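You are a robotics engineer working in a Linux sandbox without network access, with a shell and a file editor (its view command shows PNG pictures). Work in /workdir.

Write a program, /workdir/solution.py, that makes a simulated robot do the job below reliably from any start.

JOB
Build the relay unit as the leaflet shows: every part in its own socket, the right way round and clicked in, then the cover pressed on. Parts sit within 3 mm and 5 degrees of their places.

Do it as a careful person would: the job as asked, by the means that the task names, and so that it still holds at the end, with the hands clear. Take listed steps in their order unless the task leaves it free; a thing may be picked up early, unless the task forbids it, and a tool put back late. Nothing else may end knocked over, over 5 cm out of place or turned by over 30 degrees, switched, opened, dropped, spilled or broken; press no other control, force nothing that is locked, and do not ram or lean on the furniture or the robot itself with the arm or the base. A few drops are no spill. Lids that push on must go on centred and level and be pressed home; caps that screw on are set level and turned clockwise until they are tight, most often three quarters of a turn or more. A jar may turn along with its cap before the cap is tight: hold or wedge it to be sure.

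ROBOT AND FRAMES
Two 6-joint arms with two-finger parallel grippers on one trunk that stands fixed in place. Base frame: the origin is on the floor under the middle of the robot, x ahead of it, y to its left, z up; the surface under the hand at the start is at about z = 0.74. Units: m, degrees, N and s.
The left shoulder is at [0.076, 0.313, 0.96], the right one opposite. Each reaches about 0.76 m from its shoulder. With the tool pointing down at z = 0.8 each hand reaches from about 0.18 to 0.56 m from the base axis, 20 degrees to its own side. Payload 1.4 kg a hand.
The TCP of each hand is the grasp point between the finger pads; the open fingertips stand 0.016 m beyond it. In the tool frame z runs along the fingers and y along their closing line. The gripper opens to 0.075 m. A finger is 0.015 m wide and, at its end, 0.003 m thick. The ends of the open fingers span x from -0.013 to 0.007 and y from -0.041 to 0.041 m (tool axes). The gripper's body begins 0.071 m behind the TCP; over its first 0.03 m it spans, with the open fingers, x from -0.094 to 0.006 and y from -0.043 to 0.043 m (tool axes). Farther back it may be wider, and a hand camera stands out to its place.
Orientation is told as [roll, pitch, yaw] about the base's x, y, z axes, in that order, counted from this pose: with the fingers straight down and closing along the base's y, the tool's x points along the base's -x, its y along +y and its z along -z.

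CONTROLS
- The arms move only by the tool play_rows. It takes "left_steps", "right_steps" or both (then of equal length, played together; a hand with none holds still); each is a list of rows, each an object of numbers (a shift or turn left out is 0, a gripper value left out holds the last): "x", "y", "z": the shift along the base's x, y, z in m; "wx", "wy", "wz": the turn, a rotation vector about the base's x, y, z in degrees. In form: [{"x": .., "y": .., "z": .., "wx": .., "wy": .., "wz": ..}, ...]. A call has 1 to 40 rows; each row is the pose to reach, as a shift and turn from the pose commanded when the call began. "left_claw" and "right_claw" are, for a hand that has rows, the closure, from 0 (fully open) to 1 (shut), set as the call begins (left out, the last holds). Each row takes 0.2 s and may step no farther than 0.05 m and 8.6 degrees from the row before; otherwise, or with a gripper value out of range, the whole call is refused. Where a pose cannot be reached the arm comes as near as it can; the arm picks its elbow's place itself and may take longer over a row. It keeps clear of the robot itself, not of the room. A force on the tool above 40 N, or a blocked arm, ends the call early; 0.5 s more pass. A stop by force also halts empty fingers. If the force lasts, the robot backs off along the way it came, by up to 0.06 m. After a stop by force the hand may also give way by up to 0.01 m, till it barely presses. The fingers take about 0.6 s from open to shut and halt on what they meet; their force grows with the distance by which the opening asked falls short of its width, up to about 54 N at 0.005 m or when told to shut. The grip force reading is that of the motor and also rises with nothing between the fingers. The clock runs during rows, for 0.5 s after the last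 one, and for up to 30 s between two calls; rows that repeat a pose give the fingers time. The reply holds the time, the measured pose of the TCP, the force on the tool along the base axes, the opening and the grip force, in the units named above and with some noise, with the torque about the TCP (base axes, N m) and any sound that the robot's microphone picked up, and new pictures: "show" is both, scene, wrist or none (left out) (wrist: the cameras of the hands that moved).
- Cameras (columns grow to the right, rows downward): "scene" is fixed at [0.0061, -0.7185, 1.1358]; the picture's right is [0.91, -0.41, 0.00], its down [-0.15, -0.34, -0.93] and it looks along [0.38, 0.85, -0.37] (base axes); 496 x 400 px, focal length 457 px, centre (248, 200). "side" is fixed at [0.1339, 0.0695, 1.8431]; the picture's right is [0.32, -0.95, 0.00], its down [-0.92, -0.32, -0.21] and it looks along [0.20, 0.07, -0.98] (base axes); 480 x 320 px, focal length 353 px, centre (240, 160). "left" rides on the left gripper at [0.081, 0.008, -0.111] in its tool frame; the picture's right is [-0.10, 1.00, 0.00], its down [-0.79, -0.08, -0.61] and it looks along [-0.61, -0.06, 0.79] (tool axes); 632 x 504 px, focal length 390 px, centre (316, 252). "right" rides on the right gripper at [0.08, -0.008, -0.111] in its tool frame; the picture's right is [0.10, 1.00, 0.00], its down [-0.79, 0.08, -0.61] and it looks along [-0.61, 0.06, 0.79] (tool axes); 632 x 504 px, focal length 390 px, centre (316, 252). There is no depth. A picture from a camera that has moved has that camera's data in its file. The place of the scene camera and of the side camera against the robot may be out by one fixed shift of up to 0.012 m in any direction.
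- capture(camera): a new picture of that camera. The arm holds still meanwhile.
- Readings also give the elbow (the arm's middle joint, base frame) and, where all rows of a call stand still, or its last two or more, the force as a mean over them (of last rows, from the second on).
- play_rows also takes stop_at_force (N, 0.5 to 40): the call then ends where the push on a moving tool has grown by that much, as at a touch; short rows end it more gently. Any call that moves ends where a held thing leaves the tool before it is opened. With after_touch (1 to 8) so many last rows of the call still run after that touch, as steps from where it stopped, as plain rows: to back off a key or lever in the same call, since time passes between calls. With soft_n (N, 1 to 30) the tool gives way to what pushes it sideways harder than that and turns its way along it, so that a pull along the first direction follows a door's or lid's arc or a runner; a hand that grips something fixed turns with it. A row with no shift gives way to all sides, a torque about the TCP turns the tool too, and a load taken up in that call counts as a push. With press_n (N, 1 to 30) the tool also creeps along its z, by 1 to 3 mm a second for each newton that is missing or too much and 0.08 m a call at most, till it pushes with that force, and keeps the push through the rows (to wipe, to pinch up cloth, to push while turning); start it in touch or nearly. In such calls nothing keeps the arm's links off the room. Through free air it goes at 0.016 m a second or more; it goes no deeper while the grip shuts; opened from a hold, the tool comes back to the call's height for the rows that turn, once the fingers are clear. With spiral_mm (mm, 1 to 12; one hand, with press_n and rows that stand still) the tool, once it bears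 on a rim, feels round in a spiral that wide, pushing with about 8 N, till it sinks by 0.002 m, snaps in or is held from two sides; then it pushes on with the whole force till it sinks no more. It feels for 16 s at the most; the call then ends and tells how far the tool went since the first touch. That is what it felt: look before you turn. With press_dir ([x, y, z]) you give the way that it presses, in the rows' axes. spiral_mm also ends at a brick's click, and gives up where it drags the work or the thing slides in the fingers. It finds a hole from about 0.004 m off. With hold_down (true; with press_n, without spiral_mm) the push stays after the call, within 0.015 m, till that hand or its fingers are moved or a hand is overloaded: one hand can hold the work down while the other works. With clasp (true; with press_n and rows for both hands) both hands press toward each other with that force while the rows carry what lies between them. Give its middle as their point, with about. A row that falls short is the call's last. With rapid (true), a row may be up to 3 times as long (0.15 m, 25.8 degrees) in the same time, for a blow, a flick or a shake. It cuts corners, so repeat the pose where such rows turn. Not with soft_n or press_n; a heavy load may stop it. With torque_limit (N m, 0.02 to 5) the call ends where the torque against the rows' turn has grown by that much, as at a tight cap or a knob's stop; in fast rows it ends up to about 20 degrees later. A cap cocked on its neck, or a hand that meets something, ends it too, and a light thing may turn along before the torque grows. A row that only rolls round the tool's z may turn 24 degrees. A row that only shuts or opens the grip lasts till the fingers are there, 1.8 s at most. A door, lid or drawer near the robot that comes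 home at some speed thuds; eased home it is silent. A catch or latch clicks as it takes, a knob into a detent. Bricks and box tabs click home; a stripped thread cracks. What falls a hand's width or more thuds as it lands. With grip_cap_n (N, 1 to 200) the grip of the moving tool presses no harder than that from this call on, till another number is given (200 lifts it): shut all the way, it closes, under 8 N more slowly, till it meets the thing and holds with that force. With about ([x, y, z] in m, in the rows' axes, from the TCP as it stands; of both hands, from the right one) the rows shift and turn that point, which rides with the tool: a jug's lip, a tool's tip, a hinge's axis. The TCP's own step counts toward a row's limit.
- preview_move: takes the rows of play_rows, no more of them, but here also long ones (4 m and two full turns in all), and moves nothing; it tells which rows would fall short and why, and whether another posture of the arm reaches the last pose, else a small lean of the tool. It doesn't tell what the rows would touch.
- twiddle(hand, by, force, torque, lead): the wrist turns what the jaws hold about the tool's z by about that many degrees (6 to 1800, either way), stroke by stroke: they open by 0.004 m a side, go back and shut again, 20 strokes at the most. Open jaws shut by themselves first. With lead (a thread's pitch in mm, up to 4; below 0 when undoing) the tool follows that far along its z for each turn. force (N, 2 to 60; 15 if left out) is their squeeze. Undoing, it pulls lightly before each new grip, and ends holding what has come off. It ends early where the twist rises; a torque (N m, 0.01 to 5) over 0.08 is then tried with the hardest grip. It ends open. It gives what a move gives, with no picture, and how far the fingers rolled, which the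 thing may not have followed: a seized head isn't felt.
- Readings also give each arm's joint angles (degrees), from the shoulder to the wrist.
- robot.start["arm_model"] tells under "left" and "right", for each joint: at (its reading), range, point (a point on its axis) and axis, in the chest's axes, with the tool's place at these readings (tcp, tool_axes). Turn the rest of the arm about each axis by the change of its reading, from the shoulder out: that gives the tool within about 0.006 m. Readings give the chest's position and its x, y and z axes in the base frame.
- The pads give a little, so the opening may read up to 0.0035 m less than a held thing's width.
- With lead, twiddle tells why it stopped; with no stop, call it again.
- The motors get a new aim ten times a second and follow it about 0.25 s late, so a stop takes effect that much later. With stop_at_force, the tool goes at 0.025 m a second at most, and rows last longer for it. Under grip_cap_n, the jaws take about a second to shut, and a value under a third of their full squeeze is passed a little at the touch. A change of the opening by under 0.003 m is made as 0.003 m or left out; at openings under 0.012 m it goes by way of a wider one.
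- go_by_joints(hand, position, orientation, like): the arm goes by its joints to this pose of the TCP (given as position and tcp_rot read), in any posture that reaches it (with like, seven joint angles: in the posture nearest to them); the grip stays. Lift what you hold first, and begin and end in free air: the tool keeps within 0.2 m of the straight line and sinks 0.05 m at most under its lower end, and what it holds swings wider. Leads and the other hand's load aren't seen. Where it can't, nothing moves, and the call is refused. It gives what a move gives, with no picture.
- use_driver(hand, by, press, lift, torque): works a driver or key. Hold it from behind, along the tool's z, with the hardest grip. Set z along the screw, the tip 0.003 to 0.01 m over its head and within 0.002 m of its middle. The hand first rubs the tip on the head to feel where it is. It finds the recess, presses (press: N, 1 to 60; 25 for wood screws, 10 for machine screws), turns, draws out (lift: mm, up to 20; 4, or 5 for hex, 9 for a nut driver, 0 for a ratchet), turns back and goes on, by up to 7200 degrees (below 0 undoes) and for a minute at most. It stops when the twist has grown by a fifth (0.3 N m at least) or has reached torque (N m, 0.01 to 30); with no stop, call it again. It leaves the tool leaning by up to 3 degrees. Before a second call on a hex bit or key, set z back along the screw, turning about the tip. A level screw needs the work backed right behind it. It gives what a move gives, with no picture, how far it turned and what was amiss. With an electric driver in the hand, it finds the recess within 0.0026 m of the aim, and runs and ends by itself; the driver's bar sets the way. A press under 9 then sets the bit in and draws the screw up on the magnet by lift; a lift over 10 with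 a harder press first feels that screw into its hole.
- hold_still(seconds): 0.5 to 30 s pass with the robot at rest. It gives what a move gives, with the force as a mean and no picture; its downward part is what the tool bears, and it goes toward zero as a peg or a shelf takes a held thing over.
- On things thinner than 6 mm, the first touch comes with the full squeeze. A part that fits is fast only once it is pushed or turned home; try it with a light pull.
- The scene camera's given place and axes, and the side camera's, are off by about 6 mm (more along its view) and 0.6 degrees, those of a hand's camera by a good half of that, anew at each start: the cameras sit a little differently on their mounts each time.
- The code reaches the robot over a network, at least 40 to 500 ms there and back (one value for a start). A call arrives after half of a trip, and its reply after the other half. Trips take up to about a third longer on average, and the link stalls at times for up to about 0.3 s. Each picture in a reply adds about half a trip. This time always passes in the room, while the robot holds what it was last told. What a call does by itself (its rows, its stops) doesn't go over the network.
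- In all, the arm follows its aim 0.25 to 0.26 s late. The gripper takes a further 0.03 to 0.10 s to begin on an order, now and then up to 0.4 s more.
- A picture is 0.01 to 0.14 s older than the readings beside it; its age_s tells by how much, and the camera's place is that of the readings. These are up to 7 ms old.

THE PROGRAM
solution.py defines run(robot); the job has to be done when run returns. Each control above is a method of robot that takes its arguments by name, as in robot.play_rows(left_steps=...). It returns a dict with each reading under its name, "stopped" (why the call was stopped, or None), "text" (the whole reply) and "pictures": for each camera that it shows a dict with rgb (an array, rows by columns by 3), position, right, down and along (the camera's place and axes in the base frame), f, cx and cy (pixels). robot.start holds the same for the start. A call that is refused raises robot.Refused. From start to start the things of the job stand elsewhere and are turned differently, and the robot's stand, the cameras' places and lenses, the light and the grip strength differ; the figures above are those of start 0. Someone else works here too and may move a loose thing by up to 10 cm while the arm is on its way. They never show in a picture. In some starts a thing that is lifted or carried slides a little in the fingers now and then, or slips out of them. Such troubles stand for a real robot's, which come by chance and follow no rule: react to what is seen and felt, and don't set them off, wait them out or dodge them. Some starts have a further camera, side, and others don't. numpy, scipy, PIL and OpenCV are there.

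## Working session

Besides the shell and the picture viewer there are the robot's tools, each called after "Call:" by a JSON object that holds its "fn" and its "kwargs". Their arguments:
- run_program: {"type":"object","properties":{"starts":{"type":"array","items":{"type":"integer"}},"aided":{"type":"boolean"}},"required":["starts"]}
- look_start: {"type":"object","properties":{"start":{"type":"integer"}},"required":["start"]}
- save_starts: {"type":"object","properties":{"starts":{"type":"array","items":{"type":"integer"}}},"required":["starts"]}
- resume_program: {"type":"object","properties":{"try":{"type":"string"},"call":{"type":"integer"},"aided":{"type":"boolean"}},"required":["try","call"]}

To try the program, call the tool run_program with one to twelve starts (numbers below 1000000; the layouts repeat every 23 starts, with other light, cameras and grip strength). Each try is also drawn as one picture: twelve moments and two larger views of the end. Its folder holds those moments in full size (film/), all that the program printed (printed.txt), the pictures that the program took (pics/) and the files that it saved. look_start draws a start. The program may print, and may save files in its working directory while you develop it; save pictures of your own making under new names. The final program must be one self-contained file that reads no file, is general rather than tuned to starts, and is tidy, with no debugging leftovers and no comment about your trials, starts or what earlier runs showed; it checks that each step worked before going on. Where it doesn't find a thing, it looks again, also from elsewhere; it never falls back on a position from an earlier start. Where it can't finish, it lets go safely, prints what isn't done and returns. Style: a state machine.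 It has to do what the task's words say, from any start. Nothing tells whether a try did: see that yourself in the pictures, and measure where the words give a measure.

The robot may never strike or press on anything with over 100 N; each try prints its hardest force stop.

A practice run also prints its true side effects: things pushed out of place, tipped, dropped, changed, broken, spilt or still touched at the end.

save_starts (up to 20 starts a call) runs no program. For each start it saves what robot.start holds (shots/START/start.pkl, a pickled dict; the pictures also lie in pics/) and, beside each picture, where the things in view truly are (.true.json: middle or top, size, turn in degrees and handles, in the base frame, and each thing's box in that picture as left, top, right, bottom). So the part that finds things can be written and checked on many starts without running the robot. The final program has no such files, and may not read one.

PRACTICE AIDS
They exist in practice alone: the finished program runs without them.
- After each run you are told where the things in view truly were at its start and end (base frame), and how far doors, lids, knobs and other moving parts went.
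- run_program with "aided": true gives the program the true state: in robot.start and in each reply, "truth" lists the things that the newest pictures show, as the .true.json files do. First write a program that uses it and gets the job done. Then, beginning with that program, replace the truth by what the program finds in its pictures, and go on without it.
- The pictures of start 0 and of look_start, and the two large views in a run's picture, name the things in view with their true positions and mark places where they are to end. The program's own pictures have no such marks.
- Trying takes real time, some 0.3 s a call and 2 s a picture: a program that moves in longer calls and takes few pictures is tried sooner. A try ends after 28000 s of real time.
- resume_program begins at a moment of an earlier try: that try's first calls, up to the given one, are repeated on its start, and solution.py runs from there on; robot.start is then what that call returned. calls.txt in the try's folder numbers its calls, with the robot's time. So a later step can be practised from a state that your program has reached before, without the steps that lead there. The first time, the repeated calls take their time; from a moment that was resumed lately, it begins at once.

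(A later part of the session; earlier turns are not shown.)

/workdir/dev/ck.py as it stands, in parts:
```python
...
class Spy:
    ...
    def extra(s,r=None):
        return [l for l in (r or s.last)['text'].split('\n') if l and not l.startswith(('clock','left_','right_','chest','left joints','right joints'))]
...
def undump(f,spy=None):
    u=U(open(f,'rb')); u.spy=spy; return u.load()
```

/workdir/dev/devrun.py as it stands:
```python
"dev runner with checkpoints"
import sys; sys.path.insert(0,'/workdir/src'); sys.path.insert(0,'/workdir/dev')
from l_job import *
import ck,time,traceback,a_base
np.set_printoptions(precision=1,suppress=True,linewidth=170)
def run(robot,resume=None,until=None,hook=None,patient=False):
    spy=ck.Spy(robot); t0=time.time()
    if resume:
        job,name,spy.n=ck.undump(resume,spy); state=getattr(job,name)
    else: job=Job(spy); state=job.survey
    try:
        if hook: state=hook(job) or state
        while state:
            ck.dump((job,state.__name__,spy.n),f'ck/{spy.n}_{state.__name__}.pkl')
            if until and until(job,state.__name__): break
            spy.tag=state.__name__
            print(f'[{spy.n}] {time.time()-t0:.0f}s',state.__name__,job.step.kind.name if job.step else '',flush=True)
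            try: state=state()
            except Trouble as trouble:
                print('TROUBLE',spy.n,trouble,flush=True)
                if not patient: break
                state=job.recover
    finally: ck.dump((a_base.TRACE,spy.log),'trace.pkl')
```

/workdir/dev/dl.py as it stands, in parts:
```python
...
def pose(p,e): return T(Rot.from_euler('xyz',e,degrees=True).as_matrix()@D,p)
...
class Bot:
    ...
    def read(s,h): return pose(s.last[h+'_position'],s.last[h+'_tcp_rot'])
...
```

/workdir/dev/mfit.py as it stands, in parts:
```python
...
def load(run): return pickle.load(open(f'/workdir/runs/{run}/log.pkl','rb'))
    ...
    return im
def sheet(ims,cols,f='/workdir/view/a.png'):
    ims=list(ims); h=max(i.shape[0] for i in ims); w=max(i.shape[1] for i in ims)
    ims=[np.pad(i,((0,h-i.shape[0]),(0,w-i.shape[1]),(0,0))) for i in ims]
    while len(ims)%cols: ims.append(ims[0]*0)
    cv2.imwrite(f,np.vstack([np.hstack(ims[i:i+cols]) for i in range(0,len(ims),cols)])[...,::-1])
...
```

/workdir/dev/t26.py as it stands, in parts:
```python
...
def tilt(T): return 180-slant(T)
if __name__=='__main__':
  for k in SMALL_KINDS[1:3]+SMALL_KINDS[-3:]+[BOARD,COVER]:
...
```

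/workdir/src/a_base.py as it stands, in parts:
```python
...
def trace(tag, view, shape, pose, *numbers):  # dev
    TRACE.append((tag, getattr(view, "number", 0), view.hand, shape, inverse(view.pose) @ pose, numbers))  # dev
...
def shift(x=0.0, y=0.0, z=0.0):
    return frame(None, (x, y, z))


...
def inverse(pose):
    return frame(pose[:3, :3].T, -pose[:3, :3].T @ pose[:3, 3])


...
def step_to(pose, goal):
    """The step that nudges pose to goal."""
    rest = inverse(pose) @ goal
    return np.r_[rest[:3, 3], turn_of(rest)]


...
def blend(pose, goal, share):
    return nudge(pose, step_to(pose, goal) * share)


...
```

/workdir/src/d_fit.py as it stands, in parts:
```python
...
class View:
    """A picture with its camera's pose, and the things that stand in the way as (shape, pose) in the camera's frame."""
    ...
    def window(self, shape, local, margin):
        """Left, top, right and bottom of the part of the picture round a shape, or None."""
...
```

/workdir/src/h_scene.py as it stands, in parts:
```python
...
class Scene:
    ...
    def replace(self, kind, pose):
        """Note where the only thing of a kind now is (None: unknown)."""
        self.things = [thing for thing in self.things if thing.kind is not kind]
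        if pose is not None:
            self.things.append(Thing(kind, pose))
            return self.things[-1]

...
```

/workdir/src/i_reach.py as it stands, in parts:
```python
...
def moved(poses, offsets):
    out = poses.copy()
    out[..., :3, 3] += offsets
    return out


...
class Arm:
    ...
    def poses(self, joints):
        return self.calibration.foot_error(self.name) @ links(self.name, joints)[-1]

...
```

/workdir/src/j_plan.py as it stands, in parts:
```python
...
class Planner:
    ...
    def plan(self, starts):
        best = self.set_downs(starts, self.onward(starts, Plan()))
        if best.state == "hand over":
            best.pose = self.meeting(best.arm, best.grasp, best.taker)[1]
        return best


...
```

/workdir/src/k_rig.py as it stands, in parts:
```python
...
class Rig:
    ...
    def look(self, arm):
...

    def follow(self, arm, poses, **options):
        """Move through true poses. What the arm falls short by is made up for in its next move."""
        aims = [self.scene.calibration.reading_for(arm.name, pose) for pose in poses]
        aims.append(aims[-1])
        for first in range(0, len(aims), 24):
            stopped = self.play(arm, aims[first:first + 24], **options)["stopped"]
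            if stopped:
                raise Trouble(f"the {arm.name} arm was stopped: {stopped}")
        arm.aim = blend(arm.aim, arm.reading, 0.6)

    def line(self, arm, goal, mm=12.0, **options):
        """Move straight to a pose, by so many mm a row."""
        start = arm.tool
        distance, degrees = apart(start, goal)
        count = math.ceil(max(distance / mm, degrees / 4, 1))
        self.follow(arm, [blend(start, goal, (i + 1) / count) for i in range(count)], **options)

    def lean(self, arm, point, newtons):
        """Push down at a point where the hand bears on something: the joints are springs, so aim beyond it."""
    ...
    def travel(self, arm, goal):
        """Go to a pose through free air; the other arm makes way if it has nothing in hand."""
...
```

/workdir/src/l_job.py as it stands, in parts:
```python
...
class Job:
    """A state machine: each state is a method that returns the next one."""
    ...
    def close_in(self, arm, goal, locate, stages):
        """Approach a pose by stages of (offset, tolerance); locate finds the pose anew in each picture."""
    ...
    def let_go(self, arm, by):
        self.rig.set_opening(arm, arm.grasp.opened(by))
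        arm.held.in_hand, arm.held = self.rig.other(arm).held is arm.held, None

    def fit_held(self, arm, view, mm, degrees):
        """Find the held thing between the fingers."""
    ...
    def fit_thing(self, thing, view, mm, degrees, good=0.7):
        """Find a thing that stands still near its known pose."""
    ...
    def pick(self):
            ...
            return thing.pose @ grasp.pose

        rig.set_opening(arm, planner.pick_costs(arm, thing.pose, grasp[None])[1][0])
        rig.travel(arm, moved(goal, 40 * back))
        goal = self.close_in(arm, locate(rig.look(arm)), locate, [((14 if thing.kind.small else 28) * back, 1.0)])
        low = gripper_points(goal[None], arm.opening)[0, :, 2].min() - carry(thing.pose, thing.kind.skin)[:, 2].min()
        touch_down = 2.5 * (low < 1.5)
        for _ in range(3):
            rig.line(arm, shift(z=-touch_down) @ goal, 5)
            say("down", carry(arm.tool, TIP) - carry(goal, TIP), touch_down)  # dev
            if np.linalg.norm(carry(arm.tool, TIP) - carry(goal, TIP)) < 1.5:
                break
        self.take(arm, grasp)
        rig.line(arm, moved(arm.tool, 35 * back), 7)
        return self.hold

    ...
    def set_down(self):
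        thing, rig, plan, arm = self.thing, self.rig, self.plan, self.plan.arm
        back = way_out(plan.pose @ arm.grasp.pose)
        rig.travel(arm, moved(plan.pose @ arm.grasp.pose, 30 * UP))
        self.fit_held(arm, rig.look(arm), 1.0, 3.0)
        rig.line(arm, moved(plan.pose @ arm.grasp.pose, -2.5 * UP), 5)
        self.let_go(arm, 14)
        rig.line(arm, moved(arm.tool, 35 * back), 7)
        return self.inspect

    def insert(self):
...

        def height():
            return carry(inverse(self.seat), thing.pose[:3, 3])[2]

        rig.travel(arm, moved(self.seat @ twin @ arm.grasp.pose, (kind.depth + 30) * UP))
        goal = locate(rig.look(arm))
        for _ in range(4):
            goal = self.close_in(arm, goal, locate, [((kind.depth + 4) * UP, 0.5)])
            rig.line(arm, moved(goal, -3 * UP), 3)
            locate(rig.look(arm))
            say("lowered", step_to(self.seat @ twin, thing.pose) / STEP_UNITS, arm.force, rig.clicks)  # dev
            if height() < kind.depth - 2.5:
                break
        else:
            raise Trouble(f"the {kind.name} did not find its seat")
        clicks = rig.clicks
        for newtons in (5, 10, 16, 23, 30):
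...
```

Call:
{"fn": "run_program", "kwargs": {"starts": [1], "aided": true}}

```text
start 1: the program ran to its end; ended at 156 s after 130 calls; force stops 0; side effects: ru relay3 is still touched; picture: runs/014_start1/film.png
truly, at the start (base frame, m): relay board middle [0.343, 0.224, 0.769], turned -97.0 degrees; orange relay middle [0.404, 0.448, 0.746], turned 36.0 degrees; red fuse middle [0.582, -0.049, 0.742], turned -61.0 degrees; terminal block middle [0.577, -0.273, 0.748], turned -138.0 degrees; blue relay middle [0.498, 0.286, 0.763], turned -94.0 degrees; yellow fuse middle [0.489, -0.355, 0.75], turned -113.0 degrees; terminal block middle [0.433, -0.249, 0.755], turned -74.0 degrees; blue relay middle [0.536, 0.236, 0.754], turned 93.0 degrees; blue fuse middle [0.476, -0.154, 0.747], turned 52.0 degrees; terminal block middle [0.329, -0.071, 0.748], turned 83.0 degrees; orange relay middle [0.501, 0.334, 0.763], turned -94.0 degrees; green fuse middle [0.572, 0.055, 0.742], turned -80.0 degrees; terminal block middle [0.573, -0.317, 0.747], turned -44.0 degrees; radio module middle [0.57, 0.32, 0.756], turned 79.0 degrees; heat sink middle [0.57, 0.156, 0.75], turned 109.0 degrees; clear cover middle [0.304, -0.269, 0.763], turned -115.0 degrees
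truly, at the end (base frame, m): relay board middle [0.434, 0.0, 0.775], turned -90.0 degrees; orange relay middle [0.404, 0.448, 0.746], turned 36.0 degrees; red fuse middle [0.582, -0.049, 0.742], turned -61.0 degrees; terminal block middle [0.577, -0.273, 0.748], turned -138.0 degrees; blue relay middle [0.498, 0.286, 0.763], turned -94.0 degrees; yellow fuse middle [0.489, -0.355, 0.75], turned -113.0 degrees; terminal block middle [0.433, -0.249, 0.755], turned -74.0 degrees; blue relay middle [0.536, 0.236, 0.754], turned 92.0 degrees; blue fuse middle [0.476, -0.154, 0.747], turned 52.0 degrees; terminal block middle [0.329, -0.071, 0.748], turned 83.0 degrees; orange relay middle [0.434, 0.072, 0.786], turned -90.0 degrees; green fuse middle [0.572, 0.055, 0.742], turned -80.0 degrees; terminal block middle [0.573, -0.317, 0.747], turned -44.0 degrees; radio module middle [0.57, 0.32, 0.756], turned 79.0 degrees; heat sink middle [0.57, 0.156, 0.75], turned 109.0 degrees; clear cover middle [0.304, -0.269, 0.763], turned -115.0 degrees
rd 0.81 [-0.2  0.2  0.3 -0.   0.   0. ]
    close in 12 [ 1.6 -0.2  2.3] 0.23
    held 0.79 [-0.   0.  -0.  -0.1 -0.4 -0.1]
    thing board 0.82 [-0.4  0.2 -0.1  0.   0.  -0. ]
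    close in 12 [ 1.7 -0.1  1.8] 0.52
    held 0.79 [-0.  -0.   0.  -0.  -0.1  0.1]
    thing board 0.83 [-0.   0.3  0.1  0.  -0.   0. ]
    close in 12 [ 1.8 -0.2  1.6] 0.65
    held 0.79 [ 0.  0. -0.  0.  0.  0.]
    thing board 0.82 [-0.  -0.  -0.1 -0.   0.  -0. ]
    close in 12 [ 1.8 -0.2  1.7] 0.62
    held 0.79 [ 0.1 -0.  -0.1 -0.  -0.1  0.1]
    thing board 0.82 [-0.2  0.4  0.2  0.  -0.   0. ]
    close in 12 [ 1.8 -0.2  1.8] 0.47
    held 0.79 [ 0.1  0.  -0.   0.   0.7 -0.1]
    thing board 0.82 [ 0.2 -0.5 -0.6  0.   0.  -0. ]
    lowered [-0.1 -1.5  9.5  0.6 -0.1 -0.1] [ 1.1 -0.8  5.3] 0
    held 0.79 [ 0.  -0.  -0.1 -0.   0.   0.1]
    thing board 0.81 [-0.5  1.2  0.5  0.1  0.   0.1]
    close in 12 [ 1.6 -0.2  2.8] 0.55
    held 0.80 [-0.2 -0.   0.3 -0.  -0.1 -0. ]
    thing board 0.78 [-1.   0.2  0.3 -0.1  0.1  0.1]
    close in 12 [1.4 0.1 2.6] 0.49
    held 0.80 [-0.1  0.   0.1 -0.   0.  -0.1]
    thing board 0.83 [ 0.4 -0.3 -0.5  0.1 -0.1 -0.1]
    close in 12 [ 1.7 -0.1  2.1] 0.36
    held 0.79 [-0.  -0.   0.1 -0.   0.   0. ]
    thing board 0.79 [-0.3  0.3  0.   0.   0.   0. ]
    close in 12 [ 1.7 -0.1  2.1] 0.32
    held 0.79 [-0.  -0.   0.   0.  -0.3  0. ]
    thing board 0.83 [-0.4 -0.1  0.9 -0.1  0.3  0.1]
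    close in 12 [1.2 0.3 2.7] 0.72
    held 0.80 [ 0.1  0.  -0.1  0.   0.2 -0. ]
    thing board 0.80 [ 0.3  0.2 -0.9  0.1 -0.2 -0.1]
    lowered [ 0.1 -1.5  9.5 -0.3 -0.1 -0.3] [-1.5 -0.4  5.5] 0
    held 0.80 [ 0.1  0.  -0.1  0.   0.   0. ]
    thing board 0.83 [-0.1  0.1  0.7 -0.   0.1  0.1]
    close in 12 [1.2 0.2 3. ] 0.17
    held 0.80 [-0. -0.  0. -0. -0.  0.]
    thing board 0.83 [-0.1  0.3 -0.2  0.  -0.1  0. ]
    close in 12 [1.4 0.1 2.7] 0.35
    held 0.80 [-0.  -0.  -0.  -0.1 -0.3 -0. ]
    thing board 0.83 [-0.1 -0.4  0.2 -0.   0.1  0. ]
    close in 12 [1.2 0.3 2.8] 0.63
    held 0.80 [ 0.2  0.  -0.2  0.  -0.1 -0.1]
    thing board 0.84 [ 0.2  0.7 -0.3  0.1 -0.2 -0. ]
    close in 12 [1.5 0.1 2.5] 0.25
    held 0.80 [-0.  -0.  -0.1 -0.  -0.5  0. ]
    thing board 0.83 [-0.2 -0.2  0.2 -0.1  0.1  0. ]
    close in 12 [1.4 0.2 2.2] 0.79
    held 0.81 [-0.  -0.   0.2 -0.   1.   0.1]
    thing board 0.82 [-0.1 -0.4 -0.7 -0.   0.  -0. ]
    lowered [ 0.3 -1.   8.6  0.3 -0.1 -0.1] [ 0.1 -1.9  6.2] 0
TROUBLE 130 the orange relay did not find its seat
```

```bash
cd /workdir && head -75 runs/014_start1/printed.txt; cat > dev/tr.py <<'EOF'
"tr.py RUN n1 n2 ... [tag=..] [z=..] : overlays of traced fits at call numbers"
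import sys,glob,json; sys.path.insert(0,'/workdir/dev'); import ck
from k_rig import *
from PIL import Image
def rundir(r): return glob.glob(f'/workdir/runs/{r}*')[0]
def picture(run,n,hand):
    d=rundir(run); T,L=ck.undump(d+'/trace.pkl'); caps=[l['n'] for l in L if l['call']=='capture']
    fs=sorted((f for f in glob.glob(d+'/pics/*.png') if not f.split('/')[-1].startswith('000')),key=lambda f:int(f.split('/')[-1].split('_')[0]))
    f=fs[len(fs)-len(caps)+caps.index(n)]; j=json.load(open(f[:-4]+'.json')); return np.array(Image.open(f).convert('RGB')),j
def draw(rgb,j,items,size=400,margin=25,full=False):
    v=View(dict(rgb=rgb,f=j['f'],cx=j['cx'],cy=j['cy']),np.eye(4))
    w=(0,0,*v.size) if full or not items else v.window(items[0][0],items[0][1],margin) or (0,0,*v.size)
    k=max(1,min(6,round(size/max(w[2]-w[0],w[3]-w[1])+.4))); im=cv2.resize(rgb[w[1]:w[3],w[0]:w[2]],None,fx=k,fy=k,interpolation=cv2.INTER_CUBIC)
    for (sh,loc),c in zip(items,[(255,0,255),(255,255,0),(0,255,255)]*3):
        f=v.draw([(sh,loc)],w,k); g=np.r_[sh.group,-1][f]; e=(g!=np.roll(g,1,0))|(g!=np.roll(g,1,1)); im[e]=(im[e]*.45+np.array(c)*.55)
    s=size/max(im.shape[:2]); im=cv2.resize(im,None,fx=s,fy=s,interpolation=cv2.INTER_AREA); out=np.zeros((size,size,3),np.uint8); out[:im.shape[0],:im.shape[1]]=im; return out
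def save(ims,cols):
    ims=ims+[ims[0]*0]*(-len(ims)%cols); Image.fromarray(np.vstack([np.hstack(ims[i:i+cols]) for i in range(0,len(ims),cols)])).save('/workdir/view/a.png')
if __name__=='__main__':
    o=dict(a.split('=') for a in sys.argv[2:] if '=' in a); ns=[int(a) for a in sys.argv[2:] if '=' not in a]; run=sys.argv[1]
    T,L=ck.undump(rundir(run)+'/trace.pkl'); ims=[]; caps=[l['n'] for l in L if l['call']=='capture']
    for n in ns:
        n=max(c for c in caps if c<=n); it=[t for t in T if t[1]==n and o.get('tag','') in t[0]]; rgb,j=picture(run,n,None)
        items=[(t[3],t[4]) for t in it]
        im=draw(rgb,j,items if 'raw' not in o else [],int(o.get('z',400)),int(o.get('m',25)),'full' in o); cv2.putText(im,f'{n} '+' '.join(f'{t[0]} {t[5][-1]:.2f}' for t in it),(3,14),0,.45,(255,0,0),1); ims.append(im)
    save(ims,int(o.get('c',min(3,len(ims)))))
EOF
ls runs/014_start1/pics | head -12; cat runs/014_start1/pics/$(ls runs/014_start1/pics | grep json | tail -1) | head -c 600
```

```text
[0] 1s survey 
[32] 32s choose 
[32] 32s inspect board
    thing board 0.85 [-0.4  0.9 -0.2  0.   0.1  0.1]
[34] 36s pick board
    plan left insert 1.33 tilt 15.00 grasp 0.44 23.90
    thing board 0.79 [ 0.3  0.4 -0.4 -0.2  0.1  0. ]
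    thing board 0.77 [ 1.  -0.1 -0.2 -0.3  0.2 -0.2]
    close in 28 [-1.6 -2.2 -0.5] 0.48
    thing board 0.78 [-0.2  0.  -0.  -0.2  0.2 -0. ]
    close in 28 [ 0.4 -1.7  1.2] 0.31
    thing board 0.77 [ 0.   0.2  0.  -0.3  0.2 -0. ]
    close in 28 [-0.9 -0.1  0.7] 0.16
    down [ 1.9 -0.8  2.2] 0.00
    down [ 0.3 -0.1  0. ] 0.00
    gripped 23.50 of 23.90 off [-0.1  0.4  0.   0.2 -0.   0.1]
[47] 41s hold board
    held 0.76 [ 0.5  0.1  0.8  0.1 -0.2  0.1]
    plan left insert 0.62
[48] 42s insert board
    held 0.74 [ 0.  0. -0. -0.  0. -0.]
    thing nest 0.63 [ 0.9 -0.8  0.7  0.  -0.1 -0.2]
    held 0.73 [-0.1 -0.   0.1 -0.1 -0.  -0. ]
    thing nest 0.75 [-1.   0.  -0.7  0.4  0.1 -0. ]
    close in 13 [-1.   0.3 -2.5] 0.62
    held 0.71 [ 0.   0.   0.   0.   0.1 -0. ]
    thing nest 0.83 [ 0.6  0.5 -0.2 -0.2 -0.  -0. ]
    close in 13 [ 0.2 -1.2  3.2] 0.44
    held 0.71 [ 0.   0.  -0.2  0.2 -0.1  0. ]
    thing nest 0.82 [-0.9  0.4 -0.1  0.1  0.   0.1]
    close in 13 [-0.4  0.3  1.2] 0.24
    held 0.72 [-0.   0.   0.  -0.1  0.  -0. ]
    thing nest 0.83 [ 0.9  0.6 -0.  -0.6  0.  -0.1]
    lowered [-0.1  0.4  1.1  0.6 -0.  -0.1] [ 1.3 -0.6  1.1] 0
    leant 5 0.99 [ 1.7 -1.6  5.7] 0 []
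    leant 10 -0.16 [ 2.6 -2.3  9.3] 0 []
    leant 16 -0.89 [ 1.2 -1.  14.1] 0 []
    leant 23 -2.97 [ 2.1 -2.8 22.5] 0 []
    leant 30 -8.00 [ 0.9 -1.  27.8] 0 []
    thing nest 0.87 [-0.2 -0.5  0.4  0.2 -0.   0. ]
    thing board 0.79 [ 0.2  0.8  0.5 -0.4  0.9 -0.1]
    seated [ 0.1  0.4  0.6 -0.1  0.1 -0.1]
[67] 60s choose board
[67] 61s inspect orange relay
    first 230.25 0.91 [-0.  0.  1.]
[69] 64s pick orange relay
    plan left insert 0.59 tilt 0.00 grasp 0.13 13.00
    thing orange relay 0.92 [ 0.5 -0.8  0.2  0.2  0.3 -0.3]
    thing orange relay 0.89 [-0.4  0.4 -0.8 -0.3  0.3  0.2]
    close in 14 [-1.3  0.4 -2.3] 0.35
    thing orange relay 0.90 [-0.  -0.5 -0.3 -0.3  0.1  0. ]
    close in 14 [-1.  -0.  -0.6] 0.08
    down [ 0.1 -0.5  1.4] 0.00
    gripped 12.00 of 13.00 off [-0.1 -0.5 -1.4 -0.1 -0.1  0.1]
[79] 69s hold orange relay
    held 0.79 [-0.3 -0.1  0.9  0.3  0.2  0.1]
    plan left insert 0.24
[80] 69s insert orange relay
    held 0.81 [ 0.4  0.1 -0.7  0.2 -0.7 -0.1]
    thing board 0.84 [-0.3 -1.3 -0.1  0.2 -0.2  0. ]
    held 0.79 [ 0.2  0.  -0.2 -0.2  0.  -0.1]
    thing board 0.82 [ 1.  -0.1 -0.1  0.1 -0.  -0.1]
    close in 12 [-0.2 -1.6  0.2] 0.50
    held 0.81 [ 0.1 -0.  -0.1 -0.1  0.1  0.1]
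    thing board 0.83 [-0.1  0.1  0.1 -0.   0.  -0. ]
    close in 12 [0.9 0.2 0.8] 0.37
    held 0.80 [-0.1 -0.   0.1  0.  -0.2  0. ]
    thing board 0.81 [-0.1 -0.4 -0.  -0.  -0.  -0. ]
    close in 12 [0.2 0.5 0.7] 0.24
    held 0.80 [-0.   0.   0.  -0.1  0.  -0.1]
    thing board 0.81 [-0.  0. -0.  0. -0.  0.]
    close in 12 [0.2 0.6 0.7] 0.23
    held 0.79 [ 0.  -0.   0.  -0.1 -0.1  0. ]
    thing board 0.81 [-0.2 -0.1 -0.1  0.   0.   0. ]
    close in 12 [-0.5  0.1  0.9] 0.10
000_left.json
000_left.png
000_right.json
000_right.png
000_scene.json
000_scene.png
000_side.json
000_side.png
005_right.json
005_right.png
007_right.json
007_right.png
{"position": [0.3545, 0.081, 0.9145], "right": [0.107, 0.994, 0.0234], "down": [0.7932, -0.0994, 0.6008], "along": [0.5995, -0.0457, -0.7991], "f": 389.6, "cx": 316.0, "cy": 252.0, "age_s": 0.023}
```

```bash
cd /workdir && sed -n 76,84p runs/014_start1/printed.txt; tail -5 runs/014_start1/calls.txt; ls runs/014_start1/pics | tail -2; python dev/tr.py 014 57 96 130 z=500 m=40
```

```text
    held 0.79 [-0.5 -0.1  0.7 -0.1 -0.2 -0. ]
    thing board 0.82 [ 0.2  0.4 -0.4  0.  -0.  -0.1]
    lowered [-0.1 -1.4  9.4 -0.3 -0.1  0.1] [2.5 0.5 3.7] 0
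    held 0.78 [-0.2 -0.   0.4 -0.1  0.1  0. ]
    thing board 0.81 [-0.2  0.2  0.3 -0.   0.   0. ]
    close in 12 [ 1.6 -0.2  2.3] 0.23
    held 0.79 [-0.   0.  -0.  -0.1 -0.4 -0.1]
    thing board 0.82 [-0.4  0.2 -0.1  0.   0.  -0. ]
    close in 12 [ 1.7 -0.1  1.8] 0.52
126 152.9 s capture
127 154.0 s play_rows
128 154.1 s capture
129 156.0 s play_rows
130 156.1 s capture
151_left.json
151_left.png
```

View /workdir/view/a.png

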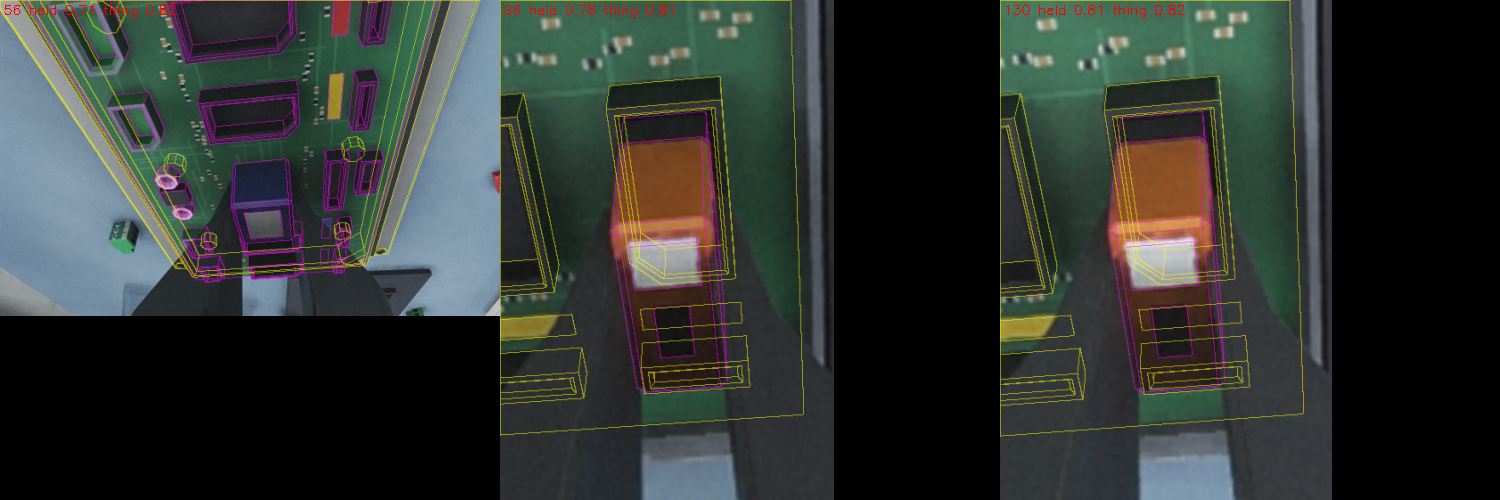

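```bash
cd /workdir && cat > dev/lg.py <<'EOF'
"lg.py RUN a b : calls"
import sys,glob; sys.path.insert(0,'/workdir/dev'); import ck, numpy as np
T,L=ck.undump(glob.glob(f'/workdir/runs/{sys.argv[1]}*')[0]+'/trace.pkl')
for l in L:
    if int(sys.argv[2])<=l['n']<=int(sys.argv[3]) and l['call']!='capture':
        h=[k for k in l['kw'] if k.endswith('steps')][0][:-6]; row,n=l['kw'][h+'_steps']
        print(l['n'],l['tag'],h[0],n,np.round([row[k]*1000 for k in 'xyz'],1),l['kw'].get(h+'_claw',''),np.round(np.array(l[h+'_position'])*1000,1),l[h+'_tcp_rot'],l[h+'_contact_force'],l[h+'_opening'],
          [x[:160] for x in l['text'].split('\n') if x and not x.startswith(('clock','left_','right_','chest','left joints','right joints'))],{k:l[k] for k in l if 'sound' in k or 'hear' in k} or '')
EOF
python dev/lg.py 014 55 66;python dev/lg.py 014 90 97
```

```text
55 insert l 2 [ 1.  -0.9  1.7]  [435.6   5.6 792.2] [-1.1, -14.1, -90.7] [-6.4, 4.9, -0.4] 0.0235 [] 
57 insert l 6 [  0.2   0.4 -15.3]  [436.1   4.8 781.4] [-1.0, -14.3, -90.7] [1.3, -0.6, 1.1] 0.0235 [] 
59 insert l 4 [ -8.9   7.8 -15.3]  [436.1   5.8 781.3] [-0.9, -14.3, -90.6] [1.7, -1.6, 5.7] 0.0235 [] 
60 insert l 4 [-11.3   9.2 -16.1]  [435.4   6.4 780.2] [-1.2, -14.2, -90.6] [2.6, -2.3, 9.3] 0.0235 [] 
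61 insert l 5 [-13.3  10.8 -19.1]  [434.6   6.4 779.5] [-1.4, -14.2, -90.6] [1.2, -1.0, 14.1] 0.0235 [] 
62 insert l 5 [-16.2  12.6 -20.3]  [432.6   8.  777.5] [-1.9, -14.0, -90.4] [2.1, -2.8, 22.5] 0.0235 [] 
63 insert l 5 [-16.8  13.8 -19.3]  [430.3   9.4 772.6] [-2.4, -13.6, -90.3] [0.9, -1.0, 27.8] 0.0235 [] 
64 insert l 12 [ 60.9 -49.9  82.9]  [435.5   5.4 781.1] [-0.9, -14.9, -90.6] [0.2, -0.3, 1.6] 0.0235 [] 
65 insert l 1 [0. 0. 0.] 0.6013333333333333 [435.7   5.5 780.7] [-1.0, -15.2, -90.5] [1.8, -1.3, 1.6] 0.0294 [] 
66 insert l 7 [ 5.7 -3.6 43. ]  [436.2   5.2 811.6] [-1.0, -15.5, -90.5] [0.0, -0.1, 0.2] 0.0294 [] 
91 insert l 2 [0.2 0.3 0.3]  [432.4  73.4 806.1] [0.9, 1.2, -0.8] [0.4, -0.5, 0.1] 0.0118 [] 
93 insert l 6 [ -0.6   0.1 -14.6]  [431.1  73.5 803.1] [0.8, 1.2, -0.8] [2.5, 0.5, 3.7] 0.0118 [] 
95 insert l 2 [0.4 0.2 8.3]  [431.2  73.7 803.5] [0.8, 1.2, -0.8] [-0.7, 1.0, 0.1] 0.0118 [] 
97 insert l 2 [ 1.6 -0.1  0.9]  [431.6  74.  804.1] [0.9, 1.2, -0.9] [0.5, 0.5, 1.0] 0.0118 [] 
```

```bash
cd /workdir && python - <<'EOF'
p='/workdir/src/k_rig.py'; s=open(p).read()
s=s.replace('''    def follow(self, arm, poses, **options):
        """Move through true poses. What the arm falls short by is made up for in its next move."""''','''    def follow(self, arm, poses, free=True):
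        """Move through true poses. If it ends in free air, what it falls short by is made up for in the next move."""''')
s=s.replace('aims[first:first + 24], **options)','aims[first:first + 24])')
s=s.replace("        arm.aim = blend(arm.aim, arm.reading, 0.6)\n","        if free:\n            arm.aim = blend(arm.aim, arm.reading, 0.6)\n")
s=s.replace("mm=12.0, **options):","mm=12.0, free=True):").replace("for i in range(count)], **options)","for i in range(count)], free)")
open(p,'w').write(s)
p='/workdir/src/l_job.py'; s=open(p).read()
s=s.replace("rig.line(arm, shift(z=-touch_down) @ goal, 5)","rig.line(arm, shift(z=-touch_down) @ goal, 5, not touch_down)")
s=s.replace("-2.5 * UP), 5)","-2.5 * UP), 5, False)").replace("-3 * UP), 3)","-3 * UP), 3, False)")
open(p,'w').write(s)
EOF
cat > solution.py <<'EOF'
import sys; sys.path.insert(0,'/workdir/dev')
import devrun
from l_job import *
def experiment(self):
    thing, rig, arm, kind = self.thing, self.rig, self.plan.arm, self.thing.kind
    twin = inverse(self.seat) @ self.plan.pose
    import l_job; l_job.say=lambda *a:0
    def locate(view):
        self.fit_held(arm, view, 0.7, 2.0); self.fit_thing(self.base, view, 2.0, 0.5)
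        return self.seat @ twin @ arm.grasp.pose
    def show(tag):
        text=rig.robot.extra(); locate(rig.look(arm)); print(tag,step_to(self.seat @ twin, thing.pose) / STEP_UNITS,'read %.1f'%arm.reading[2,3],arm.force,text)
    rig.travel(arm, moved(self.seat @ twin @ arm.grasp.pose, (kind.depth + 30) * UP))
    goal = self.close_in(arm, locate(rig.look(arm)), locate, [((kind.depth + 4) * UP, 0.5)])
    rig.line(arm, moved(goal, -3 * UP), 3,False); show('lowered')
    for n in (6,12,20,32):
        rig.lean(arm,thing.pose[:3,3],n); show(f'lean {n}'); rig.lean(arm,thing.pose[:3,3],0); show('   0'); g=arm.tool
        rig.line(arm,moved(g,7*UP),3,False); show('   pull'); rig.line(arm,moved(g,-5*UP),3,False)
    rig.lean(arm, thing.pose[:3, 3], 0); self.let_go(arm, 6); rig.line(arm, moved(arm.tool, 35 * UP), 7)
    thing.seated, self.step.thing = True, thing
    return self.choose
experiment.__name__='insert'; Job.insert=experiment
def run(robot): devrun.run(robot,'/workdir/runs/014_start1/ck/48_insert.pkl',until=lambda job,state: job.steps[1].thing)
EOF
```

```text
(no output)
```

Call:
{"fn": "resume_program", "kwargs": {"try": "014_start1", "call": 48}}

```text
start 1: the program ran to its end; ended at 110 s after 35 calls; force stops 0; side effects: ru board is still touched; picture: runs/015_start1/film.png
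truly, at the start (base frame, m): relay board middle [0.343, 0.224, 0.769], turned -97.0 degrees; orange relay middle [0.404, 0.448, 0.746], turned 36.0 degrees; red fuse middle [0.582, -0.049, 0.742], turned -61.0 degrees; terminal block middle [0.577, -0.273, 0.748], turned -138.0 degrees; blue relay middle [0.498, 0.286, 0.763], turned -94.0 degrees; yellow fuse middle [0.489, -0.355, 0.75], turned -113.0 degrees; terminal block middle [0.433, -0.249, 0.755], turned -74.0 degrees; blue relay middle [0.536, 0.236, 0.754], turned 93.0 degrees; blue fuse middle [0.476, -0.154, 0.747], turned 52.0 degrees; terminal block middle [0.329, -0.071, 0.748], turned 83.0 degrees; orange relay middle [0.501, 0.334, 0.763], turned -94.0 degrees; green fuse middle [0.572, 0.055, 0.742], turned -80.0 degrees; terminal block middle [0.573, -0.317, 0.747], turned -44.0 degrees; radio module middle [0.57, 0.32, 0.756], turned 79.0 degrees; heat sink middle [0.57, 0.156, 0.75], turned 109.0 degrees; clear cover middle [0.304, -0.269, 0.763], turned -115.0 degrees
truly, at the end (base frame, m): relay board middle [0.434, 0.0, 0.775], turned -90.0 degrees; orange relay middle [0.404, 0.448, 0.746], turned 36.0 degrees; red fuse middle [0.582, -0.049, 0.742], turned -61.0 degrees; terminal block middle [0.577, -0.273, 0.748], turned -138.0 degrees; blue relay middle [0.498, 0.286, 0.763], turned -94.0 degrees; yellow fuse middle [0.489, -0.355, 0.75], turned -113.0 degrees; terminal block middle [0.433, -0.249, 0.755], turned -74.0 degrees; blue relay middle [0.536, 0.236, 0.754], turned 93.0 degrees; blue fuse middle [0.476, -0.154, 0.747], turned 52.0 degrees; terminal block middle [0.329, -0.071, 0.748], turned 83.0 degrees; orange relay middle [0.501, 0.334, 0.763], turned -94.0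 degrees; green fuse middle [0.572, 0.055, 0.742], turned -80.0 degrees; terminal block middle [0.573, -0.317, 0.747], turned -44.0 degrees; radio module middle [0.57, 0.32, 0.756], turned 79.0 degrees; heat sink middle [0.57, 0.156, 0.75], turned 109.0 degrees; clear cover middle [0.304, -0.269, 0.763], turned -115.0 degrees
[48] 0s insert board
lowered [-0.2  1.   6.4  0.8 -0.4  0.2] read 786.3 [-1.8  0.6  0.6] []
lean 6 [-0.5 -0.4  1.   0.3 -0.1  0. ] read 781.2 [-0.7  0.1  4. ] []
   0 [-0.3 -0.1  1.   0.1  0.  -0. ] read 781.5 [-2.   0.6 -1.3] []
   pull [-0.4  0.2  6.1 -0.   0.2 -0. ] read 786.6 [-8.1  4.6 -1. ] []
lean 12 [-0.2  0.3  0.8  0.3 -0.  -0. ] read 779.7 [-1.8  1.2  9.1] []
   0 [-0.1  0.1  1.1  0.2  0.1 -0.1] read 781.6 [-2.2  1.5 -0.5] []
   pull [-0.6  0.2  6.3 -0.1  0.4  0. ] read 787.0 [-1.5  0.2 -3.6] []
lean 20 [-0.2  0.3  0.7  0.3  0.   0. ] read 778.9 [ 0.1 -1.  18.2] []
   0 [-0.   0.2  0.8  0.4  0.   0. ] read 781.0 [ 0.1 -0.6 -0.5] []
   pull [-0.5 -0.2  2.2 -0.1  0.1  0. ] read 782.9 [-0.4 -0.1 -2.8] []
TROUBLE 83 the nest is not where it was
```

```bash
cd /workdir && python dev/lg.py 015 72 83; python - <<'EOF'
s=open('/workdir/solution.py').read()
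s=s.replace("rig.lean(arm,thing.pose[:3,3],n); show(f'lean {n}'); rig.lean","rig.lean(arm,thing.pose[:3,3],n); print('lean',n,rig.robot.extra()); rig.lean")
s=s.replace("moved(g,7*UP),3,False); show('   pull'); rig.line(arm,moved(g,-5*UP),3,False)","moved(g,14*UP),3,False); show('   pull'); rig.line(arm,moved(g,-5*UP),3,False)")
s=s.replace("(6,12,20,32)","(8,14,20,30)")
open('/workdir/solution.py','w').write(s)
EOF
```

```text
72 insert l 4 [ 1.4 -0.4  8.9]  [437.1   4.7 787.3] [-2.1, -14.1, -90.2] [-1.5, 0.2, -3.6] 0.0235 [] 
74 insert l 5 [ -0.1  -0.1 -12. ]  [437.1   4.8 781.9] [-2.2, -14.1, -90.1] [-0.4, -1.0, 1.5] 0.0235 [] 
75 insert l 9 [-40.6  32.1 -57.8]  [435.1   6.1 779. ] [-2.4, -14.0, -90.2] [0.1, -1.0, 18.2] 0.0235 [] 
77 insert l 9 [ 38.5 -31.   60.1]  [436.7   4.7 781.2] [-2.1, -14.4, -90.2] [0.1, -0.6, -0.5] 0.0235 [] 
79 insert l 4 [ 1.8 -1.5  9.1]  [436.3   5.2 783. ] [-2.5, -14.3, -90.1] [-0.4, -0.1, -2.8] 0.0235 [] 
81 insert l 4 [ -0.1  -0.1 -12. ]  [436.8   4.8 781.4] [-2.3, -14.4, -90.1] [-1.1, 0.3, 0.1] 0.0235 [] 
82 insert l 13 [-67.8  55.4 -89.7]  [431.1   9.4 772.4] [-3.2, -13.3, -90.0] [-0.3, 0.3, 28.8] 0.0235 [] 
```

Call:
{"fn": "resume_program", "kwargs": {"try": "014_start1", "call": 48}}

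```text
start 1: the program ran to its end; ended at 199 s after 103 calls; force stops 0; side effects: none; picture: runs/016_start1/film.png
truly, at the start (base frame, m): relay board middle [0.343, 0.224, 0.769], turned -97.0 degrees; orange relay middle [0.404, 0.448, 0.746], turned 36.0 degrees; red fuse middle [0.582, -0.049, 0.742], turned -61.0 degrees; terminal block middle [0.577, -0.273, 0.748], turned -138.0 degrees; blue relay middle [0.498, 0.286, 0.763], turned -94.0 degrees; yellow fuse middle [0.489, -0.355, 0.75], turned -113.0 degrees; terminal block middle [0.433, -0.249, 0.755], turned -74.0 degrees; blue relay middle [0.536, 0.236, 0.754], turned 93.0 degrees; blue fuse middle [0.476, -0.154, 0.747], turned 52.0 degrees; terminal block middle [0.329, -0.071, 0.748], turned 83.0 degrees; orange relay middle [0.501, 0.334, 0.763], turned -94.0 degrees; green fuse middle [0.572, 0.055, 0.742], turned -80.0 degrees; terminal block middle [0.573, -0.317, 0.747], turned -44.0 degrees; radio module middle [0.57, 0.32, 0.756], turned 79.0 degrees; heat sink middle [0.57, 0.156, 0.75], turned 109.0 degrees; clear cover middle [0.304, -0.269, 0.763], turned -115.0 degrees
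truly, at the end (base frame, m): relay board middle [0.434, 0.001, 0.775], turned -90.0 degrees; orange relay middle [0.404, 0.448, 0.746], turned 36.0 degrees; red fuse middle [0.582, -0.049, 0.742], turned -61.0 degrees; terminal block middle [0.577, -0.273, 0.748], turned -138.0 degrees; blue relay middle [0.498, 0.286, 0.763], turned -94.0 degrees; yellow fuse middle [0.489, -0.355, 0.75], turned -113.0 degrees; terminal block middle [0.433, -0.249, 0.755], turned -74.0 degrees; blue relay middle [0.536, 0.236, 0.754], turned 92.0 degrees; blue fuse middle [0.476, -0.154, 0.747], turned 52.0 degrees; terminal block middle [0.329, -0.071, 0.748], turned 83.0 degrees; orange relay middle [0.434, 0.073, 0.781], turned -90.0 degrees; green fuse middle [0.572, 0.055, 0.742], turned -80.0 degrees; terminal block middle [0.573, -0.317, 0.747], turned -44.0 degrees; radio module middle [0.569, 0.32, 0.756], turned 79.0 degrees; heat sink middle [0.57, 0.156, 0.75], turned 109.0 degrees; clear cover middle [0.304, -0.269, 0.763], turned -115.0 degrees
[48] 0s insert board
lowered [-0.2  0.2  0.8  0.3 -0.   0.1] read 781.3 [ 0.9 -1.6  1.7] []
lean 8 []
   0 [-0.2 -0.1  1.1  0.3 -0.1  0. ] read 781.5 [-2.8  1.5 -1.3] []
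   pull [ 1.1 -0.3  9.2 -0.8 -0.  -0. ] read 789.9 [-0.6  1.4 -2.2] []
lean 14 []
   0 [ 0.4  0.1  1.  -0.3 -0.1 -0. ] read 781.6 [ 1.3 -1.6 -0.4] []
   pull [ 0.5 -1.3  9.  -0.7  0.2  0. ] read 789.7 [-4.4  3.7 -2.5] []
lean 20 []
   0 [ 0.7  0.1  1.  -0.4  0.   0.1] read 781.4 [-0.7  1.7 -1.1] []
   pull [ 1.8 -0.7  9.2 -0.8  0.1  0.1] read 789.8 [ 0.4 -0.9 -2.3] []
lean 30 []
   0 [ 0.8  0.   1.1 -0.2 -0.   0. ] read 780.9 [-1.2  0.7  0.8] []
   pull [ 1.8 -0.5  9.2 -0.6  0.2  0. ] read 789.8 [ 5.8 -4.1 -2.4] []
[89] 31s choose board
[89] 32s inspect orange relay
[92] 36s pick orange relay
[109] 43s hold orange relay
[110] 44s insert orange relay
lowered [-0.1 -1.6  9.6 -0.7 -0.3  0. ] read 802.8 [ 6.2 -2.9  4.5] []
lean 8 []
   0 [-0.1 -2.3 11.5 -2.1 -0.5 -0.3] read 804.7 [-3.8  1.6  0.5] []
   pull [-2.  -2.2 17.6 -1.7  0.5 -0.1] read 812.1 [-6.2  3.2 -2.9] []
lean 14 []
   0 [-0.1 -0.7  7.1 -1.5 -0.6 -0.1] read 801.8 [-3.8  2.8 -1.1] []
   pull [-0.2 -1.   7.7 -2.3 -2.7 -0.2] read 809.3 [ 9.2 -6.1 -1.7] []
lean 20 ['heard: snap']
   0 [-0.2 -0.9  3.5 -2.3  0.1 -0.2] read 798.4 [-2.1  0.8  0.5] []
   pull [-0.  -0.8  3.7 -1.7 -1.6 -0.2] read 804.4 [-1.4  0.9 -2.1] []
lean 30 []
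   0 [-0.1 -0.9  3.8 -3.3  0.3 -0.3] read 798.8 [-2.   0.8  0.5] []
   pull [-0.1 -0.8  3.6 -3.1 -0.7 -0.2] read 803.2 [-0.4  0.4 -1.9] []
```

```bash
cd /workdir && python - <<'EOF'
import json,glob
seen=set()
for f in sorted(glob.glob('shots/1/pics/*.true.json')):
    d=json.load(open(f)); d=d if isinstance(d,list) else d['things']
    for t in d:
        k=(t['name'],tuple(t['centre']))
        if k not in seen: seen.add(k); print({a:b for a,b in t.items() if a not in('box',)})
EOF
cat start0/pics/000_scene.json | head -c 1500; ls start0 start0/pics
```

```text
{'name': 'relay board', 'centre': [0.343, 0.224, 0.769], 'size': [0.184, 0.114, 0.026], 'yaw': -97.0, 'tilt': 0, 'foot_top_z': [0.756, 0.782]}
{'name': 'orange relay', 'centre': [0.404, 0.448, 0.746], 'size': [0.013, 0.029, 0.031], 'yaw': 36.0, 'tilt': 90, 'foot_top_z': [0.74, 0.753]}
{'name': 'red fuse', 'centre': [0.582, -0.049, 0.742], 'size': [0.019, 0.005, 0.019], 'yaw': -61.0, 'tilt': 90, 'foot_top_z': [0.74, 0.745]}
{'name': 'terminal block', 'centre': [0.577, -0.273, 0.748], 'size': [0.016, 0.014, 0.019], 'yaw': -138.0, 'tilt': 90, 'foot_top_z': [0.74, 0.756]}
{'name': 'blue relay', 'centre': [0.498, 0.286, 0.763], 'size': [0.013, 0.029, 0.031], 'yaw': -94.0, 'tilt': 0, 'foot_top_z': [0.748, 0.779]}
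{'name': 'yellow fuse', 'centre': [0.489, -0.355, 0.75], 'size': [0.019, 0.005, 0.019], 'yaw': -113.0, 'tilt': 90, 'foot_top_z': [0.748, 0.753]}
{'name': 'terminal block', 'centre': [0.433, -0.249, 0.755], 'size': [0.016, 0.014, 0.019], 'yaw': -74.0, 'tilt': 90, 'foot_top_z': [0.748, 0.762]}
{'name': 'blue relay', 'centre': [0.536, 0.236, 0.754], 'size': [0.013, 0.029, 0.031], 'yaw': 93.0, 'tilt': 90, 'foot_top_z': [0.748, 0.761]}
{'name': 'blue fuse', 'centre': [0.476, -0.154, 0.747], 'size': [0.019, 0.005, 0.019], 'yaw': 52.0, 'tilt': 75, 'foot_top_z': [0.738, 0.756]}
{'name': 'terminal block', 'centre': [0.329, -0.071, 0.748], 'size': [0.016, 0.014, 0.019], 'yaw': 83.0, 'tilt': 90, 'foot_top_z': [0.74, 0.756]}
{'name': 'orange relay', 'centre': [0.501, 0.334, 0.763], 'size': [0.013, 0.029, 0.031], 'yaw': -94.0, 'tilt': 0, 'foot_top_z': [0.748, 0.779]}
{'name': 'green fuse', 'centre': [0.572, 0.055, 0.742], 'size': [0.019, 0.005, 0.019], 'yaw': -80.0, 'tilt': 90, 'foot_top_z': [0.74, 0.745]}
{'name': 'terminal block', 'centre': [0.573, -0.317, 0.747], 'size': [0.016, 0.014, 0.019], 'yaw': -44.0, 'tilt': 90, 'foot_top_z': [0.74, 0.754]}
{'name': 'radio module', 'centre': [0.57, 0.32, 0.756], 'size': [0.036, 0.022, 0.015], 'yaw': 79.0, 'tilt': 0, 'foot_top_z': [0.748, 0.763]}
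{'name': 'heat sink', 'centre': [0.57, 0.156, 0.75], 'size': [0.032, 0.02, 0.02], 'yaw': 109.0, 'tilt': 0, 'foot_top_z': [0.74, 0.76]}
{'name': 'clear cover', 'centre': [0.304, -0.269, 0.763], 'size': [0.198, 0.128, 0.046], 'yaw': -115.0, 'tilt': 0, 'foot_top_z': [0.74, 0.786]}
{"position": [0.0061, -0.7185, 1.1358], "right": [0.912, -0.4101, 0.0], "down": [-0.1525, -0.3391, -0.9283], "along": [0.3807, 0.8466, -0.3718], "f": 456.6, "cx": 248.0, "cy": 200.0, "age_s": 0.093}start0:
pics

start0/pics:
000_left.json
000_left.png
000_right.json
000_right.png
000_scene.json
000_scene.png
000_side.json
000_side.png
```

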